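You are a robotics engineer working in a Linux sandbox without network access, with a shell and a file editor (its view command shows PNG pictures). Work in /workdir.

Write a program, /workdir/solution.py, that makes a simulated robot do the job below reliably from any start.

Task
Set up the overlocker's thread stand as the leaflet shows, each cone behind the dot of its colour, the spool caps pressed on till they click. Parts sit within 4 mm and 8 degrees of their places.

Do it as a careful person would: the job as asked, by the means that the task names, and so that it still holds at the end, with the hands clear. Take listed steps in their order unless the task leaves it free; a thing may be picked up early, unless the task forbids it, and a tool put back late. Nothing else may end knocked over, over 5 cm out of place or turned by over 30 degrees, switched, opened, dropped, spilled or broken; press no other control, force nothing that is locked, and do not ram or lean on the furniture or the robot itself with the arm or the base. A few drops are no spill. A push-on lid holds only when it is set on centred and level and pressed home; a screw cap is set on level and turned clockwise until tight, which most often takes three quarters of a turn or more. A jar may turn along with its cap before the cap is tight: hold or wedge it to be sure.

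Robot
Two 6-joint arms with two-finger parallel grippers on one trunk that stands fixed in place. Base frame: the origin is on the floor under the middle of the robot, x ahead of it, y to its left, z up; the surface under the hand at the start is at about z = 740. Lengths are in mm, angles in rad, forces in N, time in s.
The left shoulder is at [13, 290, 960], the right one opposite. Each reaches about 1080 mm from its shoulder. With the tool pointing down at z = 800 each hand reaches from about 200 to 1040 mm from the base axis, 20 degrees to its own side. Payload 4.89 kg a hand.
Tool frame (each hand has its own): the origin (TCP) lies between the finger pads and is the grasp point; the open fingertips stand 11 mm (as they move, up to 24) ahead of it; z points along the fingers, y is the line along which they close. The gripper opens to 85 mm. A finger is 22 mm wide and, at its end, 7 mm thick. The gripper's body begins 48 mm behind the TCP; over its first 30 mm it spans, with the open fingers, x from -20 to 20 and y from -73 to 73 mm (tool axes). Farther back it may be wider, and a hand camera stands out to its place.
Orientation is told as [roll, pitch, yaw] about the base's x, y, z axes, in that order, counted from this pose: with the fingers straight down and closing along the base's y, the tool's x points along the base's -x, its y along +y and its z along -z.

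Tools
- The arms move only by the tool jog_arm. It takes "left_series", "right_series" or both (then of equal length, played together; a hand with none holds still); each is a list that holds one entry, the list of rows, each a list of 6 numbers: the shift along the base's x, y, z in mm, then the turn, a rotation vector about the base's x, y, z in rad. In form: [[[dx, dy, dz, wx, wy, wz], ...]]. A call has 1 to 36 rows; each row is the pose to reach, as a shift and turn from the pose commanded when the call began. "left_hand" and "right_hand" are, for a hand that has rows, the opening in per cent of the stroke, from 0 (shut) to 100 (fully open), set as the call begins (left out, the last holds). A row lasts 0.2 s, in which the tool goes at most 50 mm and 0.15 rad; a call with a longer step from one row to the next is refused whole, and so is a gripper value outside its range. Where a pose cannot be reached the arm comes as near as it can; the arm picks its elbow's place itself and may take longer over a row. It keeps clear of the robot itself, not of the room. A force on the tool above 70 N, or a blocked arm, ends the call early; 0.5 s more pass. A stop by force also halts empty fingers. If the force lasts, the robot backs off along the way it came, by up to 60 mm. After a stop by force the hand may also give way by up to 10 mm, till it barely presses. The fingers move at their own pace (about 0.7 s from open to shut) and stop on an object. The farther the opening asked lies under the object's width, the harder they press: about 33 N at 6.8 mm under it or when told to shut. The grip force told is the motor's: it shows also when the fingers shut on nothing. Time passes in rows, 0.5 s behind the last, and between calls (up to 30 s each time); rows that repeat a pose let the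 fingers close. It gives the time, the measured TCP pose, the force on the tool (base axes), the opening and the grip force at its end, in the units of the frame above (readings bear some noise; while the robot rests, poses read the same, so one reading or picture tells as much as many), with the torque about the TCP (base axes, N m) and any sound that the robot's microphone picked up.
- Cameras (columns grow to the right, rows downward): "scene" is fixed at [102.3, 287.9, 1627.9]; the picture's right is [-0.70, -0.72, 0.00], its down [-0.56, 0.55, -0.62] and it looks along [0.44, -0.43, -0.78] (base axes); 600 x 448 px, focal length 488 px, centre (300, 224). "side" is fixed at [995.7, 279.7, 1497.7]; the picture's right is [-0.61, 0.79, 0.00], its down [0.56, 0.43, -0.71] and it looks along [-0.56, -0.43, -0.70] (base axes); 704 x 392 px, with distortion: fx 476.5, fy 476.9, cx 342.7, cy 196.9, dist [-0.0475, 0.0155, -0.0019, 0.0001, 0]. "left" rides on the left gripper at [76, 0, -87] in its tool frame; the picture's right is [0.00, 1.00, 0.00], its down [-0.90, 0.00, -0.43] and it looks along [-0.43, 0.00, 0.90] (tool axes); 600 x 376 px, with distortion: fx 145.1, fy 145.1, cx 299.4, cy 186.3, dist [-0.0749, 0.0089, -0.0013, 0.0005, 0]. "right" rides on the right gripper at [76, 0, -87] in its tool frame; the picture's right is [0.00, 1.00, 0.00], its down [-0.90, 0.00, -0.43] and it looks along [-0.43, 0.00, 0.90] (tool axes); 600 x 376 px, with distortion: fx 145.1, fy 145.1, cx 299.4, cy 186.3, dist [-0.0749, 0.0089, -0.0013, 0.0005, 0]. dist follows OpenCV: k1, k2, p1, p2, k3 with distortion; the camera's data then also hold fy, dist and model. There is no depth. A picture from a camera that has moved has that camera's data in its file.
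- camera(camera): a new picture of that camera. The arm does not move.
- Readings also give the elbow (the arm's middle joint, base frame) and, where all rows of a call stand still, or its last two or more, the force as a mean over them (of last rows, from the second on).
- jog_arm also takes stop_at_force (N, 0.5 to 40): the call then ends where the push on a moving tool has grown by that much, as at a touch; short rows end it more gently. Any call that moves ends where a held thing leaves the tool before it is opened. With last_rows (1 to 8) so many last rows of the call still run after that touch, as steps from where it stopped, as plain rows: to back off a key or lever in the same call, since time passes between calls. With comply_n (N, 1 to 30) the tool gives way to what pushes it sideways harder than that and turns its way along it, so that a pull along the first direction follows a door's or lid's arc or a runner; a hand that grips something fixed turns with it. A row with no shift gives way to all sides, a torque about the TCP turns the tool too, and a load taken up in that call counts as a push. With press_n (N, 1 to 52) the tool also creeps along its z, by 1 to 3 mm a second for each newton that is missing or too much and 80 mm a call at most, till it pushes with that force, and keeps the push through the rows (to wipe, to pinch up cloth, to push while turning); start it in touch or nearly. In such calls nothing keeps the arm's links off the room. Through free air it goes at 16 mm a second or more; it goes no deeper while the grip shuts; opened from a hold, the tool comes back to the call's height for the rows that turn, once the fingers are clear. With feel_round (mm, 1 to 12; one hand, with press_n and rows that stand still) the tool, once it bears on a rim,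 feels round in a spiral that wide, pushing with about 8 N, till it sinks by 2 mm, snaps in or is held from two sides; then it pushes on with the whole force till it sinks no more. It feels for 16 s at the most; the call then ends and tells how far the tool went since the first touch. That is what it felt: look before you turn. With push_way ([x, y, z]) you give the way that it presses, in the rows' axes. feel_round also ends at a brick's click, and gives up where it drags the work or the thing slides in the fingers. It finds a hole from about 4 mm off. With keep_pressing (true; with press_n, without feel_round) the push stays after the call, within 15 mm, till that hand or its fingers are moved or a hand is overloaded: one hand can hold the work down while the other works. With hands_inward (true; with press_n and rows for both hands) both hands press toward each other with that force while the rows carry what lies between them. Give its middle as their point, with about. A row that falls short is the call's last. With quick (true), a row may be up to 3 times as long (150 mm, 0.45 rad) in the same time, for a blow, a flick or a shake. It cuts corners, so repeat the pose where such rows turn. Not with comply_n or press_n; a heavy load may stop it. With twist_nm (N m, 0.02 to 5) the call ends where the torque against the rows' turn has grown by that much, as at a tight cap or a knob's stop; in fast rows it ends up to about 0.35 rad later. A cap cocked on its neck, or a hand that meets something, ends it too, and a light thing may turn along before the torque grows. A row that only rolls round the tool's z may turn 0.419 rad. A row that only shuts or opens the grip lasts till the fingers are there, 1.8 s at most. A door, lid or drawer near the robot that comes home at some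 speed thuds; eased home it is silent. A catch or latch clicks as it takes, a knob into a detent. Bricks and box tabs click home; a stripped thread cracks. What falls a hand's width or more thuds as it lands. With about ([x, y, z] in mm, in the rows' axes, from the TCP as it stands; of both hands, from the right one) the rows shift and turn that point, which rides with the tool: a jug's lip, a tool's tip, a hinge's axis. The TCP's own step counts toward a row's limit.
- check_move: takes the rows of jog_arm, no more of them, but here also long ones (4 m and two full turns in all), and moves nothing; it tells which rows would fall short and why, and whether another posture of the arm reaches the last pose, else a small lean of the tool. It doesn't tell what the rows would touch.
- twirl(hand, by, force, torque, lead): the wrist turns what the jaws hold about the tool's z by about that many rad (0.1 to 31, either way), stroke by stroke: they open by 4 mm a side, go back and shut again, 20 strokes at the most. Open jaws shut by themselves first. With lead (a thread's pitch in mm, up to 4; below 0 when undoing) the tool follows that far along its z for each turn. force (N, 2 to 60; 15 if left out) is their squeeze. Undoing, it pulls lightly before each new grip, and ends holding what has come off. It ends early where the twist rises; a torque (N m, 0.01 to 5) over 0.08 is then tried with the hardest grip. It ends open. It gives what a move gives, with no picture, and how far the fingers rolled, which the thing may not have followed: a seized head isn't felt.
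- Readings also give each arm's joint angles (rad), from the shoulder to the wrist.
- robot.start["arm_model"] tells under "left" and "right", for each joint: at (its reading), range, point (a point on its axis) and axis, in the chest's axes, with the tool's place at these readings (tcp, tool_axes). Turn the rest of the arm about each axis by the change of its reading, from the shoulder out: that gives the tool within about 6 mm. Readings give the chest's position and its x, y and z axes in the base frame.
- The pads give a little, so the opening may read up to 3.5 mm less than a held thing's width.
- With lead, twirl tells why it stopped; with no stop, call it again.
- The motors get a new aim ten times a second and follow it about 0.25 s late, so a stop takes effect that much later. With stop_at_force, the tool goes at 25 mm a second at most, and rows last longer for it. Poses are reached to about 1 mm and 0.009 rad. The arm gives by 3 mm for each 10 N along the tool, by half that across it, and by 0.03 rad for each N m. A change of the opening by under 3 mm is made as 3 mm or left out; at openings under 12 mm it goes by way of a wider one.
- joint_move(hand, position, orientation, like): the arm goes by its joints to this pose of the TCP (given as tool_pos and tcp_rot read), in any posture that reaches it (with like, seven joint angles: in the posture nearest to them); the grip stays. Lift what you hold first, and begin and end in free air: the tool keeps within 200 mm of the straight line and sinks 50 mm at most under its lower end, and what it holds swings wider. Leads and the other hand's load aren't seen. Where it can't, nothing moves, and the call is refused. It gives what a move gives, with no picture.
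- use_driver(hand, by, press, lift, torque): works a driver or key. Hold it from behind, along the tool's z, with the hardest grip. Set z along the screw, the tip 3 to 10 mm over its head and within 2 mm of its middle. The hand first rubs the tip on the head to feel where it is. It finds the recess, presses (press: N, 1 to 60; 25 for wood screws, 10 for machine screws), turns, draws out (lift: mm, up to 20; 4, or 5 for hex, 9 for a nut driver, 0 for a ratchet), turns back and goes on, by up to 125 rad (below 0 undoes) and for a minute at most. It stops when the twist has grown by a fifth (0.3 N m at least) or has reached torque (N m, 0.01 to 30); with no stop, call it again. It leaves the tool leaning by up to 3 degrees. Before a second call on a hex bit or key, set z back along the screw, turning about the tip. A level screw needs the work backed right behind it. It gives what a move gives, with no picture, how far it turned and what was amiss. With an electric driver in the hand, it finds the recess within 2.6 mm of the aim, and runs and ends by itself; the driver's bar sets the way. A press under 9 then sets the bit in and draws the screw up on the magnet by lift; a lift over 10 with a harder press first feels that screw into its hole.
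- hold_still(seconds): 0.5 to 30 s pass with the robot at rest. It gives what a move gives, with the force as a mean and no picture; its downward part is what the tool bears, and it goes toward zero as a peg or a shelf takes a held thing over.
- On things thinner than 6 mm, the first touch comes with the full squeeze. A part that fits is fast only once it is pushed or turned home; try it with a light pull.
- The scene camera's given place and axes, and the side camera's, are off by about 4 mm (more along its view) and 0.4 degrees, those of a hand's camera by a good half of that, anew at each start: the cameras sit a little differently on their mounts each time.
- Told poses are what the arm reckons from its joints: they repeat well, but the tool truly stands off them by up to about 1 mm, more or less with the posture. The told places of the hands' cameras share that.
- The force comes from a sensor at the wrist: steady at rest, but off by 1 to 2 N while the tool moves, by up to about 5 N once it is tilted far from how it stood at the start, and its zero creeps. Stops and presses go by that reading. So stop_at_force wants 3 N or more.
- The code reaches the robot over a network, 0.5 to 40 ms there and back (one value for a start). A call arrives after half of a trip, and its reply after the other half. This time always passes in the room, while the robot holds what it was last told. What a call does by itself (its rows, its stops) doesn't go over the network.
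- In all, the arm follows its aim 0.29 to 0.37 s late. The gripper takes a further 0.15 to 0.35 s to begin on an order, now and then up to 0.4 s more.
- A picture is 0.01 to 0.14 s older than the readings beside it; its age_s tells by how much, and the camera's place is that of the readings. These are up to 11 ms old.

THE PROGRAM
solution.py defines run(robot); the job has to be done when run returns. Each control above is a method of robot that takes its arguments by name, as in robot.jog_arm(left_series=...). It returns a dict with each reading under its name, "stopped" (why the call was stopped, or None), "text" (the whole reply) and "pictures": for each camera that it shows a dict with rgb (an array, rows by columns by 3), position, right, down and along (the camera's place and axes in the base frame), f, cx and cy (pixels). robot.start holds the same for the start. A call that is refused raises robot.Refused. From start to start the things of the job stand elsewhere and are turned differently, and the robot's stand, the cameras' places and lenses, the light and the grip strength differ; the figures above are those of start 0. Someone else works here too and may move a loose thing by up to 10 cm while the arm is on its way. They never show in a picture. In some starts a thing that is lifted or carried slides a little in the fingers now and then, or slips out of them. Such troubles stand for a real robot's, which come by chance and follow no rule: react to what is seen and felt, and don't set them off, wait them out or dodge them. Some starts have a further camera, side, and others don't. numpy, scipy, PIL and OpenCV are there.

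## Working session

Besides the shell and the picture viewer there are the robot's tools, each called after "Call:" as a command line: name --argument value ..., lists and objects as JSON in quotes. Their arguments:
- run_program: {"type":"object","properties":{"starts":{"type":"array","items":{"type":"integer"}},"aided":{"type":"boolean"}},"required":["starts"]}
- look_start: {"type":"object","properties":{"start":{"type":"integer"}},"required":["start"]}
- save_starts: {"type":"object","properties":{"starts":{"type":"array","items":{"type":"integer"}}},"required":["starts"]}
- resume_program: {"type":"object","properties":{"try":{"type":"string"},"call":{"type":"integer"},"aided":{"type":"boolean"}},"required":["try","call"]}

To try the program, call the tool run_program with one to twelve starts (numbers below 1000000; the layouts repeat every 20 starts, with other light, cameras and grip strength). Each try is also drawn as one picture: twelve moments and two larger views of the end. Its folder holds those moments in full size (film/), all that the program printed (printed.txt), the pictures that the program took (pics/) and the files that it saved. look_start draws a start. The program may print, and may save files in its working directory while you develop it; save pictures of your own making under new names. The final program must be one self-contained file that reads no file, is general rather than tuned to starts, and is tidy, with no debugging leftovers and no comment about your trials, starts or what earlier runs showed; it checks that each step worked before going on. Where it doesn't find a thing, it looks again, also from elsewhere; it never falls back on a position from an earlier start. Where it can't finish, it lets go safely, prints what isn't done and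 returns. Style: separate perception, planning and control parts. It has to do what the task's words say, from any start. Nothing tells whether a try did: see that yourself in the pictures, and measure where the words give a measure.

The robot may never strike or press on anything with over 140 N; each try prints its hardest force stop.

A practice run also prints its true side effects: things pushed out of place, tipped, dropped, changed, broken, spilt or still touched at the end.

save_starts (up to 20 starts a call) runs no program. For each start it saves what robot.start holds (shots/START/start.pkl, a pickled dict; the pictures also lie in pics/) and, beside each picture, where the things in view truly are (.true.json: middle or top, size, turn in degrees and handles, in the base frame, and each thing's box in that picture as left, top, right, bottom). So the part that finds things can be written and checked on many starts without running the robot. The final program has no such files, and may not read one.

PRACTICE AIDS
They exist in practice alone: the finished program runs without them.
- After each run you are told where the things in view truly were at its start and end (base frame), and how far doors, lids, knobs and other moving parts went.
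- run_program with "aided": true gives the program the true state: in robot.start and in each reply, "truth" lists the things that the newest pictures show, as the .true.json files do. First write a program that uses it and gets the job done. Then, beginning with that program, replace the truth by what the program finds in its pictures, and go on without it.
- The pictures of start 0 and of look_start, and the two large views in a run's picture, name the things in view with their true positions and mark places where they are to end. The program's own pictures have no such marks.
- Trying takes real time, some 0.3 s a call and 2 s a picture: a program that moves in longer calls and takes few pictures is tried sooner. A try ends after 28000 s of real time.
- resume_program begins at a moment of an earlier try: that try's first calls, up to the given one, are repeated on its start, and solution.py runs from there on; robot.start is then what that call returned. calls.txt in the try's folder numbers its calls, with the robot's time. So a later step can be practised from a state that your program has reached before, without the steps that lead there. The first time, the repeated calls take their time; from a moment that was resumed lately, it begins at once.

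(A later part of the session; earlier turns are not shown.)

Call:
run_program --starts '[820,821,822,823,824,825,826,827,828,829]'

```text
start 820: the program ran to its end; ended at 709 s after 438 calls; force stops 0; side effects: none; picture: runs/061_start820/film.png
truly, at the start (base frame, mm): thread stand base middle [545.0, -140.0, 761.0], turned -90.0 degrees; spindle middle [595.0, 225.0, 797.0], turned -90.0 degrees; cone holder middle [338.0, -417.0, 762.0], turned -74.0 degrees; overlocker cone middle [395.0, 70.0, 782.0], turned -90.0 degrees; spindle middle [595.0, 180.0, 797.0], turned -90.0 degrees; cone holder middle [450.0, -508.0, 762.0], turned 163.0 degrees; overlocker cone middle [485.0, 150.0, 782.0], turned -90.0 degrees; spindle middle [595.0, 135.0, 797.0], turned -90.0 degrees; cone holder middle [636.0, -490.0, 762.0], turned -180.0 degrees; overlocker cone middle [495.0, 60.0, 782.0], turned -90.0 degrees; spindle middle [595.0, 90.0, 797.0], turned -90.0 degrees; cone holder middle [442.0, -374.0, 762.0], turned -170.0 degrees; overlocker cone middle [395.0, 160.0, 782.0], turned -90.0 degrees; square mast middle [595.0, 45.0, 824.0], turned -90.0 degrees; thread guide middle [401.0, -140.0, 759.0], turned -90.0 degrees; spool cap middle [550.0, -340.0, 760.0], turned -90.0 degrees
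truly, at the end (base frame, mm): thread stand base middle [545.0, -140.0, 761.0], turned -90.0 degrees; spindle middle [537.0, -236.0, 803.0], turned -90.0 degrees; cone holder middle [537.0, -172.0, 786.0], turned -83.0 degrees; overlocker cone middle [537.0, -43.0, 810.0], turned -91.0 degrees; spindle middle [537.0, -172.0, 803.0], turned -79.0 degrees; cone holder middle [537.0, -44.0, 786.0], turned 147.0 degrees; overlocker cone middle [538.0, -108.0, 810.0], turned -90.0 degrees; spindle middle [537.0, -108.0, 803.0], turned -90.0 degrees; cone holder middle [537.0, -108.0, 786.0], turned 165.0 degrees; overlocker cone middle [537.0, -171.0, 810.0], turned -90.0 degrees; spindle middle [537.0, -44.0, 803.0], turned -89.0 degrees; cone holder middle [537.0, -236.0, 786.0], turned -169.0 degrees; overlocker cone middle [537.0, -236.0, 810.0], turned -90.0 degrees; square mast middle [581.0, -139.0, 830.0], turned -90.0 degrees; thread guide middle [561.0, -140.0, 899.0], turned -90.0 degrees; spool cap middle [537.0, -236.0, 848.0], turned -105.0 degrees

start 821: the program ran to its end; ended at 681 s after 408 calls; force stops 0; side effects: none; picture: runs/061_start821/film.png
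truly, at the start (base frame, mm): thread stand base middle [445.0, -90.0, 761.0], turned -90.0 degrees; spindle middle [495.0, 275.0, 797.0], turned -90.0 degrees; cone holder middle [284.0, -304.0, 762.0], turned 150.0 degrees; overlocker cone middle [295.0, 120.0, 782.0], turned -90.0 degrees; spindle middle [495.0, 230.0, 797.0], turned -90.0 degrees; cone holder middle [236.0, -397.0, 762.0], turned 150.0 degrees; overlocker cone middle [385.0, 200.0, 782.0], turned -90.0 degrees; spindle middle [495.0, 185.0, 797.0], turned -90.0 degrees; cone holder middle [396.0, -389.0, 762.0], turned -1.0 degrees; overlocker cone middle [395.0, 110.0, 782.0], turned -90.0 degrees; spindle middle [495.0, 140.0, 797.0], turned -90.0 degrees; cone holder middle [526.0, -466.0, 762.0], turned 31.0 degrees; overlocker cone middle [295.0, 210.0, 782.0], turned -90.0 degrees; square mast middle [495.0, 95.0, 824.0], turned -90.0 degrees; thread guide middle [301.0, -90.0, 759.0], turned -90.0 degrees; spool cap middle [450.0, -290.0, 760.0], turned -90.0 degrees
truly, at the end (base frame, mm): thread stand base middle [445.0, -90.0, 761.0], turned -90.0 degrees; spindle middle [437.0, -186.0, 803.0], turned -91.0 degrees; cone holder middle [437.0, -186.0, 786.0], turned 164.0 degrees; overlocker cone middle [437.0, 7.0, 810.0], turned -90.0 degrees; spindle middle [437.0, -122.0, 803.0], turned -91.0 degrees; cone holder middle [437.0, -58.0, 786.0], turned -135.0 degrees; overlocker cone middle [438.0, -57.0, 810.0], turned -90.0 degrees; spindle middle [437.0, -58.0, 803.0], turned -90.0 degrees; cone holder middle [437.0, -122.0, 786.0], turned -16.0 degrees; overlocker cone middle [437.0, -122.0, 810.0], turned -90.0 degrees; spindle middle [437.0, 6.0, 803.0], turned -90.0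 degrees; cone holder middle [438.0, 7.0, 786.0], turned 15.0 degrees; overlocker cone middle [438.0, -186.0, 810.0], turned -90.0 degrees; square mast middle [481.0, -90.0, 830.0], turned -90.0 degrees; thread guide middle [462.0, -90.0, 899.0], turned -90.0 degrees; spool cap middle [437.0, -186.0, 848.0], turned -105.0 degrees

start 822: the program ran to its end; ended at 792 s after 456 calls; force stops 0; side effects: none; picture: runs/061_start822/film.png
truly, at the start (base frame, mm): thread stand base middle [434.0, -166.0, 761.0], turned -76.0 degrees; spindle middle [495.0, 225.0, 797.0], turned -90.0 degrees; cone holder middle [378.0, -396.0, 762.0], turned -72.0 degrees; overlocker cone middle [295.0, 70.0, 782.0], turned -90.0 degrees; spindle middle [495.0, 180.0, 797.0], turned -90.0 degrees; cone holder middle [260.0, -448.0, 762.0], turned -46.0 degrees; overlocker cone middle [376.0, 159.0, 782.0], turned -172.0 degrees; spindle middle [495.0, 135.0, 797.0], turned -90.0 degrees; cone holder middle [340.0, -497.0, 762.0], turned 18.0 degrees; overlocker cone middle [395.0, 60.0, 782.0], turned -90.0 degrees; spindle middle [495.0, 90.0, 797.0], turned -90.0 degrees; cone holder middle [502.0, -518.0, 762.0], turned -97.0 degrees; overlocker cone middle [295.0, 160.0, 782.0], turned -90.0 degrees; square mast middle [495.0, 45.0, 824.0], turned -90.0 degrees; thread guide middle [301.0, -140.0, 759.0], turned -90.0 degrees; spool cap middle [440.0, -353.0, 760.0], turned 87.0 degrees
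truly, at the end (base frame, mm): thread stand base middle [434.0, -166.0, 761.0], turned -76.0 degrees; spindle middle [449.0, -261.0, 803.0], turned -90.0 degrees; cone holder middle [449.0, -262.0, 786.0], turned -88.0 degrees; overlocker cone middle [404.0, -73.0, 810.0], turned -90.0 degrees; spindle middle [433.0, -199.0, 803.0], turned -90.0 degrees; cone holder middle [434.0, -199.0, 786.0], turned 30.0 degrees; overlocker cone middle [418.0, -137.0, 810.0], turned -172.0 degrees; spindle middle [419.0, -137.0, 803.0], turned -90.0 degrees; cone holder middle [419.0, -137.0, 786.0], turned 3.0 degrees; overlocker cone middle [433.0, -198.0, 810.0], turned -91.0 degrees; spindle middle [403.0, -75.0, 803.0], turned -90.0 degrees; cone holder middle [404.0, -74.0, 786.0], turned -98.0 degrees; overlocker cone middle [449.0, -261.0, 810.0], turned -91.0 degrees; square mast middle [469.0, -158.0, 830.0], turned -77.0 degrees; thread guide middle [450.0, -162.0, 899.0], turned -76.0 degrees; spool cap middle [449.0, -261.0, 848.0], turned 72.0 degrees
thread guide at +0 mm along the base: the thread guide is no longer there

start 823: the program ran to its end; ended at 737 s after 440 calls; force stops 0; side effects: none; picture: runs/061_start823/film.png
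truly, at the start (base frame, mm): thread stand base middle [495.0, -40.0, 761.0], turned -90.0 degrees; spindle middle [545.0, 325.0, 797.0], turned -90.0 degrees; cone holder middle [290.0, -307.0, 762.0], turned -179.0 degrees; overlocker cone middle [345.0, 170.0, 782.0], turned -90.0 degrees; spindle middle [545.0, 280.0, 797.0], turned -90.0 degrees; cone holder middle [549.0, -389.0, 762.0], turned -147.0 degrees; overlocker cone middle [470.0, 249.0, 782.0], turned -5.0 degrees; spindle middle [545.0, 235.0, 797.0], turned -90.0 degrees; cone holder middle [368.0, -247.0, 762.0], turned -12.0 degrees; overlocker cone middle [445.0, 160.0, 782.0], turned -90.0 degrees; spindle middle [545.0, 190.0, 797.0], turned -90.0 degrees; cone holder middle [396.0, -399.0, 762.0], turned -123.0 degrees; overlocker cone middle [330.0, 243.0, 782.0], turned 18.0 degrees; square mast middle [545.0, 145.0, 824.0], turned -90.0 degrees; thread guide middle [364.0, 19.0, 759.0], turned -90.0 degrees; spool cap middle [500.0, -240.0, 760.0], turned -90.0 degrees
truly, at the end (base frame, mm): thread stand base middle [495.0, -40.0, 761.0], turned -90.0 degrees; spindle middle [487.0, -136.0, 803.0], turned -90.0 degrees; cone holder middle [488.0, -72.0, 786.0], turned -164.0 degrees; overlocker cone middle [487.0, 56.0, 810.0], turned -90.0 degrees; spindle middle [487.0, -72.0, 803.0], turned -90.0 degrees; cone holder middle [487.0, -8.0, 786.0], turned -177.0 degrees; overlocker cone middle [487.0, -7.0, 810.0], turned -5.0 degrees; spindle middle [487.0, -8.0, 803.0], turned -90.0 degrees; cone holder middle [487.0, -136.0, 786.0], turned -45.0 degrees; overlocker cone middle [487.0, -72.0, 810.0], turned -90.0 degrees; spindle middle [487.0, 56.0, 803.0], turned -90.0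 degrees; cone holder middle [487.0, 56.0, 786.0], turned -152.0 degrees; overlocker cone middle [488.0, -136.0, 810.0], turned 18.0 degrees; square mast middle [531.0, -40.0, 830.0], turned -91.0 degrees; thread guide middle [512.0, -40.0, 899.0], turned -90.0 degrees; spool cap middle [487.0, -136.0, 848.0], turned -90.0 degrees
cone holder at -96 mm along the base: the cone holder is no longer there

start 824: the program ran to its end; ended at 767 s after 447 calls; force stops 0; side effects: none; picture: runs/061_start824/film.png
truly, at the start (base frame, mm): thread stand base middle [495.0, -40.0, 761.0], turned -90.0 degrees; spindle middle [545.0, 325.0, 797.0], turned -90.0 degrees; cone holder middle [279.0, -253.0, 761.0], turned -57.0 degrees; overlocker cone middle [345.0, 170.0, 782.0], turned -90.0 degrees; spindle middle [545.0, 280.0, 797.0], turned -90.0 degrees; cone holder middle [376.0, -328.0, 762.0], turned -38.0 degrees; overlocker cone middle [464.0, 250.0, 782.0], turned 115.0 degrees; spindle middle [545.0, 235.0, 797.0], turned -90.0 degrees; cone holder middle [377.0, -254.0, 762.0], turned 159.0 degrees; overlocker cone middle [445.0, 160.0, 782.0], turned -90.0 degrees; spindle middle [545.0, 190.0, 797.0], turned -90.0 degrees; cone holder middle [485.0, -380.0, 762.0], turned -125.0 degrees; overlocker cone middle [330.0, 252.0, 782.0], turned -169.0 degrees; square mast middle [545.0, 145.0, 824.0], turned -90.0 degrees; thread guide middle [383.0, -33.0, 759.0], turned -98.0 degrees; spool cap middle [500.0, -240.0, 760.0], turned -90.0 degrees
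truly, at the end (base frame, mm): thread stand base middle [495.0, -40.0, 761.0], turned -90.0 degrees; spindle middle [487.0, -136.0, 803.0], turned -90.0 degrees; cone holder middle [487.0, -72.0, 786.0], turned -8.0 degrees; overlocker cone middle [487.0, 57.0, 810.0], turned -91.0 degrees; spindle middle [487.0, -72.0, 803.0], turned -91.0 degrees; cone holder middle [487.0, -8.0, 786.0], turned -68.0 degrees; overlocker cone middle [487.0, -8.0, 810.0], turned 116.0 degrees; spindle middle [487.0, -8.0, 803.0], turned -90.0 degrees; cone holder middle [487.0, -136.0, 786.0], turned 128.0 degrees; overlocker cone middle [487.0, -72.0, 810.0], turned -90.0 degrees; spindle middle [487.0, 56.0, 803.0], turned -87.0 degrees; cone holder middle [487.0, 56.0, 786.0], turned -139.0 degrees; overlocker cone middle [488.0, -136.0, 810.0], turned -169.0 degrees; square mast middle [531.0, -40.0, 830.0], turned -90.0 degrees; thread guide middle [512.0, -40.0, 899.0], turned -90.0 degrees; spool cap middle [487.0, -136.0, 848.0], turned -105.0 degrees

start 825: the program ran to its end; ended at 783 s after 470 calls; force stops 0; side effects: none; picture: runs/061_start825/film.png
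truly, at the start (base frame, mm): thread stand base middle [545.0, -40.0, 761.0], turned -90.0 degrees; spindle middle [595.0, 325.0, 797.0], turned -90.0 degrees; cone holder middle [327.0, -301.0, 760.0], turned 73.0 degrees; overlocker cone middle [395.0, 170.0, 782.0], turned -90.0 degrees; spindle middle [595.0, 280.0, 797.0], turned -90.0 degrees; cone holder middle [606.0, -390.0, 762.0], turned 78.0 degrees; overlocker cone middle [482.0, 236.0, 782.0], turned 127.0 degrees; spindle middle [595.0, 235.0, 797.0], turned -90.0 degrees; cone holder middle [369.0, -386.0, 762.0], turned -26.0 degrees; overlocker cone middle [506.0, 145.0, 782.0], turned 43.0 degrees; spindle middle [595.0, 190.0, 797.0], turned -90.0 degrees; cone holder middle [497.0, -361.0, 762.0], turned 121.0 degrees; overlocker cone middle [395.0, 260.0, 782.0], turned -90.0 degrees; square mast middle [595.0, 145.0, 824.0], turned -90.0 degrees; thread guide middle [401.0, -40.0, 759.0], turned -90.0 degrees; spool cap middle [550.0, -240.0, 760.0], turned -90.0 degrees
truly, at the end (base frame, mm): thread stand base middle [545.0, -40.0, 761.0], turned -90.0 degrees; spindle middle [537.0, -136.0, 803.0], turned -90.0 degrees; cone holder middle [537.0, -136.0, 786.0], turned 174.0 degrees; overlocker cone middle [537.0, 56.0, 810.0], turned -90.0 degrees; spindle middle [537.0, -72.0, 803.0], turned -89.0 degrees; cone holder middle [537.0, -8.0, 786.0], turned 93.0 degrees; overlocker cone middle [537.0, -8.0, 810.0], turned 129.0 degrees; spindle middle [537.0, -8.0, 803.0], turned -90.0 degrees; cone holder middle [537.0, 56.0, 786.0], turned 7.0 degrees; overlocker cone middle [537.0, -71.0, 810.0], turned 74.0 degrees; spindle middle [537.0, 56.0, 803.0], turned -90.0 degrees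; cone holder middle [537.0, -72.0, 786.0], turned 150.0 degrees; overlocker cone middle [537.0, -136.0, 810.0], turned -86.0 degrees; square mast middle [581.0, -40.0, 830.0], turned -90.0 degrees; thread guide middle [561.0, -39.0, 899.0], turned -90.0 degrees; spool cap middle [537.0, -136.0, 848.0], turned -75.0 degrees
yellow cone at +96 mm along the base: the yellow cone is no longer there

start 826: the program ran to its end; ended at 744 s after 438 calls; force stops 0; side effects: none; picture: runs/061_start826/film.png
truly, at the start (base frame, mm): thread stand base middle [745.0, 10.0, 761.0], turned -90.0 degrees; spindle middle [795.0, 375.0, 797.0], turned -90.0 degrees; cone holder middle [626.0, -205.0, 762.0], turned 141.0 degrees; overlocker cone middle [595.0, 220.0, 782.0], turned -90.0 degrees; spindle middle [795.0, 330.0, 797.0], turned -90.0 degrees; cone holder middle [606.0, -333.0, 762.0], turned -158.0 degrees; overlocker cone middle [705.0, 290.0, 782.0], turned 46.0 degrees; spindle middle [795.0, 285.0, 797.0], turned -90.0 degrees; cone holder middle [759.0, -356.0, 762.0], turned 139.0 degrees; overlocker cone middle [695.0, 210.0, 782.0], turned -90.0 degrees; spindle middle [795.0, 240.0, 797.0], turned -90.0 degrees; cone holder middle [524.0, -265.0, 759.0], turned 61.0 degrees; overlocker cone middle [595.0, 310.0, 782.0], turned -90.0 degrees; square mast middle [795.0, 195.0, 824.0], turned -90.0 degrees; thread guide middle [601.0, 10.0, 759.0], turned -90.0 degrees; spool cap middle [750.0, -190.0, 760.0], turned -90.0 degrees
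truly, at the end (base frame, mm): thread stand base middle [745.0, 10.0, 761.0], turned -90.0 degrees; spindle middle [737.0, -86.0, 803.0], turned -90.0 degrees; cone holder middle [738.0, -86.0, 786.0], turned 170.0 degrees; overlocker cone middle [738.0, 107.0, 810.0], turned -90.0 degrees; spindle middle [737.0, -22.0, 803.0], turned -91.0 degrees; cone holder middle [737.0, 107.0, 786.0], turned -142.0 degrees; overlocker cone middle [738.0, 42.0, 810.0], turned 46.0 degrees; spindle middle [737.0, 42.0, 803.0], turned -90.0 degrees; cone holder middle [738.0, 42.0, 786.0], turned 169.0 degrees; overlocker cone middle [737.0, -21.0, 810.0], turned -84.0 degrees; spindle middle [737.0, 106.0, 803.0], turned -91.0 degrees; cone holder middle [737.0, -21.0, 786.0], turned -170.0 degrees; overlocker cone middle [738.0, -85.0, 810.0], turned -89.0 degrees; square mast middle [781.0, 10.0, 830.0], turned -90.0 degrees; thread guide middle [761.0, 11.0, 899.0], turned -91.0 degrees; spool cap middle [737.0, -86.0, 848.0], turned -75.0 degrees

start 827: the program ran to its end; ended at 706 s after 419 calls; force stops 0; side effects: none; picture: runs/061_start827/film.png
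truly, at the start (base frame, mm): thread stand base middle [645.0, 10.0, 761.0], turned -90.0 degrees; spindle middle [695.0, 375.0, 797.0], turned -90.0 degrees; cone holder middle [558.0, -246.0, 762.0], turned 10.0 degrees; overlocker cone middle [495.0, 220.0, 782.0], turned -90.0 degrees; spindle middle [695.0, 330.0, 797.0], turned -90.0 degrees; cone holder middle [474.0, -257.0, 762.0], turned 100.0 degrees; overlocker cone middle [585.0, 300.0, 782.0], turned -90.0 degrees; spindle middle [695.0, 285.0, 797.0], turned -90.0 degrees; cone holder middle [738.0, -359.0, 762.0], turned -94.0 degrees; overlocker cone middle [595.0, 210.0, 782.0], turned -90.0 degrees; spindle middle [695.0, 240.0, 797.0], turned -90.0 degrees; cone holder middle [546.0, -367.0, 762.0], turned 169.0 degrees; overlocker cone middle [498.0, 324.0, 782.0], turned 8.0 degrees; square mast middle [695.0, 195.0, 824.0], turned -90.0 degrees; thread guide middle [501.0, 10.0, 759.0], turned -90.0 degrees; spool cap middle [650.0, -190.0, 760.0], turned -90.0 degrees
truly, at the end (base frame, mm): thread stand base middle [645.0, 10.0, 761.0], turned -90.0 degrees; cone holder middle [637.0, -86.0, 786.0], turned 16.0 degrees; overlocker cone middle [637.0, 106.0, 810.0], turned -89.0 degrees; spindle middle [637.0, -22.0, 803.0], turned -91.0 degrees; cone holder middle [638.0, -23.0, 786.0], turned 116.0 degrees; overlocker cone middle [637.0, 43.0, 810.0], turned -90.0 degrees; spindle middle [637.0, 42.0, 803.0], turned -90.0 degrees; overlocker cone middle [638.0, -22.0, 810.0], turned -90.0 degrees; spindle middle [637.0, 106.0, 803.0], turned -80.0 degrees; cone holder middle [637.0, 106.0, 786.0], turned -161.0 degrees; overlocker cone middle [637.0, -86.0, 810.0], turned 8.0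 degrees; square mast middle [681.0, 10.0, 830.0], turned -90.0 degrees; thread guide middle [662.0, 10.0, 899.0], turned -90.0 degrees; spool cap middle [637.0, -86.0, 848.0], turned -120.0 degrees; spool cap middle [637.0, 42.0, 848.0], turned -75.0 degrees; spool cap middle [637.0, -22.0, 848.0], turned -75.0 degrees
cone holder at -96 mm along the base: the cone holder is no longer there

start 828: the program ran to its end; ended at 791 s after 473 calls; force stops 0; side effects: none; picture: runs/061_start828/film.png
truly, at the start (base frame, mm): thread stand base middle [495.0, -90.0, 761.0], turned -90.0 degrees; spindle middle [545.0, 275.0, 797.0], turned -90.0 degrees; cone holder middle [390.0, -449.0, 762.0], turned -28.0 degrees; overlocker cone middle [345.0, 120.0, 782.0], turned -90.0 degrees; spindle middle [545.0, 230.0, 797.0], turned -90.0 degrees; cone holder middle [292.0, -421.0, 762.0], turned -67.0 degrees; overlocker cone middle [452.0, 207.0, 782.0], turned -157.0 degrees; spindle middle [545.0, 185.0, 797.0], turned -90.0 degrees; cone holder middle [375.0, -302.0, 762.0], turned 20.0 degrees; overlocker cone middle [429.0, 94.0, 782.0], turned 168.0 degrees; spindle middle [545.0, 140.0, 797.0], turned -90.0 degrees; cone holder middle [465.0, -418.0, 762.0], turned 70.0 degrees; overlocker cone middle [345.0, 210.0, 782.0], turned -90.0 degrees; square mast middle [545.0, 95.0, 824.0], turned -90.0 degrees; thread guide middle [369.0, -64.0, 759.0], turned -81.0 degrees; spool cap middle [500.0, -290.0, 760.0], turned -90.0 degrees
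truly, at the end (base frame, mm): thread stand base middle [495.0, -90.0, 761.0], turned -90.0 degrees; spindle middle [487.0, -186.0, 803.0], turned -90.0 degrees; cone holder middle [487.0, -58.0, 786.0], turned -57.0 degrees; overlocker cone middle [487.0, 7.0, 810.0], turned -89.0 degrees; spindle middle [487.0, -122.0, 803.0], turned -90.0 degrees; cone holder middle [487.0, 7.0, 786.0], turned -7.0 degrees; overlocker cone middle [487.0, -57.0, 810.0], turned -157.0 degrees; spindle middle [487.0, -58.0, 803.0], turned -90.0 degrees; cone holder middle [487.0, -186.0, 786.0], turned 5.0 degrees; overlocker cone middle [487.0, -121.0, 810.0], turned 167.0 degrees; spindle middle [487.0, 6.0, 803.0], turned -90.0 degrees; cone holder middle [487.0, -121.0, 786.0], turned 39.0 degrees; overlocker cone middle [488.0, -185.0, 810.0], turned -76.0 degrees; square mast middle [531.0, -89.0, 830.0], turned -90.0 degrees; thread guide middle [512.0, -90.0, 899.0], turned -90.0 degrees; spool cap middle [487.0, -186.0, 848.0], turned -105.0 degrees
blue cone at -96 mm along the base: the blue cone slipped out of the fingers
blue cone at -96 mm along the base: the blue cone slipped out of the fingers

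start 829: the program ran to its end; ended at 718 s after 431 calls; force stops 0; side effects: none; picture: runs/061_start829/film.png
truly, at the start (base frame, mm): thread stand base middle [444.0, 52.0, 761.0], turned -90.0 degrees; spindle middle [492.0, 418.0, 797.0], turned -90.0 degrees; cone holder middle [274.0, -314.0, 762.0], turned 141.0 degrees; overlocker cone middle [287.0, 280.0, 782.0], turned -59.0 degrees; spindle middle [492.0, 373.0, 797.0], turned -90.0 degrees; cone holder middle [353.0, -317.0, 762.0], turned -20.0 degrees; overlocker cone middle [418.0, 343.0, 782.0], turned 99.0 degrees; spindle middle [493.0, 328.0, 797.0], turned -90.0 degrees; cone holder middle [439.0, -296.0, 762.0], turned 135.0 degrees; overlocker cone middle [393.0, 252.0, 782.0], turned -90.0 degrees; spindle middle [493.0, 283.0, 797.0], turned -90.0 degrees; cone holder middle [528.0, -309.0, 762.0], turned 141.0 degrees; overlocker cone middle [293.0, 352.0, 782.0], turned -90.0 degrees; square mast middle [493.0, 238.0, 824.0], turned -90.0 degrees; thread guide middle [300.0, 52.0, 759.0], turned -90.0 degrees; spool cap middle [450.0, -147.0, 760.0], turned -90.0 degrees
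truly, at the end (base frame, mm): thread stand base middle [444.0, 53.0, 761.0], turned -90.0 degrees; spindle middle [436.0, -44.0, 803.0], turned -111.0 degrees; cone holder middle [436.0, 149.0, 786.0], turned 125.0 degrees; overlocker cone middle [436.0, 149.0, 810.0], turned -59.0 degrees; spindle middle [437.0, 21.0, 803.0], turned -111.0 degrees; cone holder middle [436.0, 85.0, 786.0], turned -21.0 degrees; overlocker cone middle [436.0, 85.0, 810.0], turned 99.0 degrees; spindle middle [436.0, 84.0, 803.0], turned -89.0 degrees; cone holder middle [437.0, -44.0, 786.0], turned 120.0 degrees; overlocker cone middle [437.0, 22.0, 810.0], turned -90.0 degrees; spindle middle [435.0, 148.0, 803.0], turned -90.0 degrees; cone holder middle [436.0, 21.0, 786.0], turned 127.0 degrees; overlocker cone middle [437.0, -43.0, 810.0], turned -104.0 degrees; square mast middle [480.0, 52.0, 830.0], turned -90.0 degrees; thread guide middle [461.0, 52.0, 899.0], turned -89.0 degrees; spool cap middle [436.0, -44.0, 848.0], turned -105.0 degrees
cone holder at +96 mm along the base: the cone holder is no longer there
```

```bash
cd /workdir; cat dev/ends.py; python dev/ends.py 061; for s in runs/061_start82*; do echo $s; grep -c "snap" $s/calls.txt; cat $s/printed.txt; done; ls runs/061_start820 runs/061_start820/film
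```

```text
import sys, glob, re
from PIL import Image, ImageDraw
runs = sorted(glob.glob('/workdir/runs/%s_start*' % sys.argv[1]))
W, H = 380, 260
sheet = Image.new('RGB', (W * 4, H * ((2 * len(runs) + 3) // 4)))
for i, r in enumerate(runs):
    last = sorted(glob.glob(r + '/pics/*.png'), key=lambda f: int(re.findall(r'(\d+)_\w+\.png', f)[0]))[-1]
    a = Image.open(last).convert('RGB').crop((170, 60, 430, 238)).resize((W, H), Image.LANCZOS)
    b = Image.open(sorted(glob.glob(r + '/film/*.png'))[-1]).convert('RGB').crop((110, 60, 520, 340)).resize((W, H), Image.LANCZOS)
    for k, im in enumerate((b, a)):
        ImageDraw.Draw(im).text((4, 4), r.split('/')[-1], fill='yellow')
        j = 2 * i + k
        sheet.paste(im, (W * (j % 4), H * (j // 4)))
sheet.save('/workdir/pics/a.png')
runs/061_start820
0
runs/061_start821
0
runs/061_start822
0
thread guide at +0 mm along the base: the thread guide is no longer there
runs/061_start823
0
cone holder at -96 mm along the base: the cone holder is no longer there
runs/061_start824
0
runs/061_start825
0
yellow cone at +96 mm along the base: the yellow cone is no longer there
runs/061_start826
0
runs/061_start827
0
cone holder at -96 mm along the base: the cone holder is no longer there
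runs/061_start828
0
blue cone at -96 mm along the base: the blue cone slipped out of the fingers
blue cone at -96 mm along the base: the blue cone slipped out of the fingers
runs/061_start829
0
cone holder at +96 mm along the base: the cone holder is no longer there
runs/061_start820:
calls.txt
film
film.png
pics
printed.txt
solution.py

runs/061_start820/film:
00_0s.png
01_26s.png
02_54s.png
03_112s.png
04_150s.png
05_199s.png
06_238s.png
07_297s.png
08_375s.png
09_468s.png
10_580s.png
11_709s.png
```

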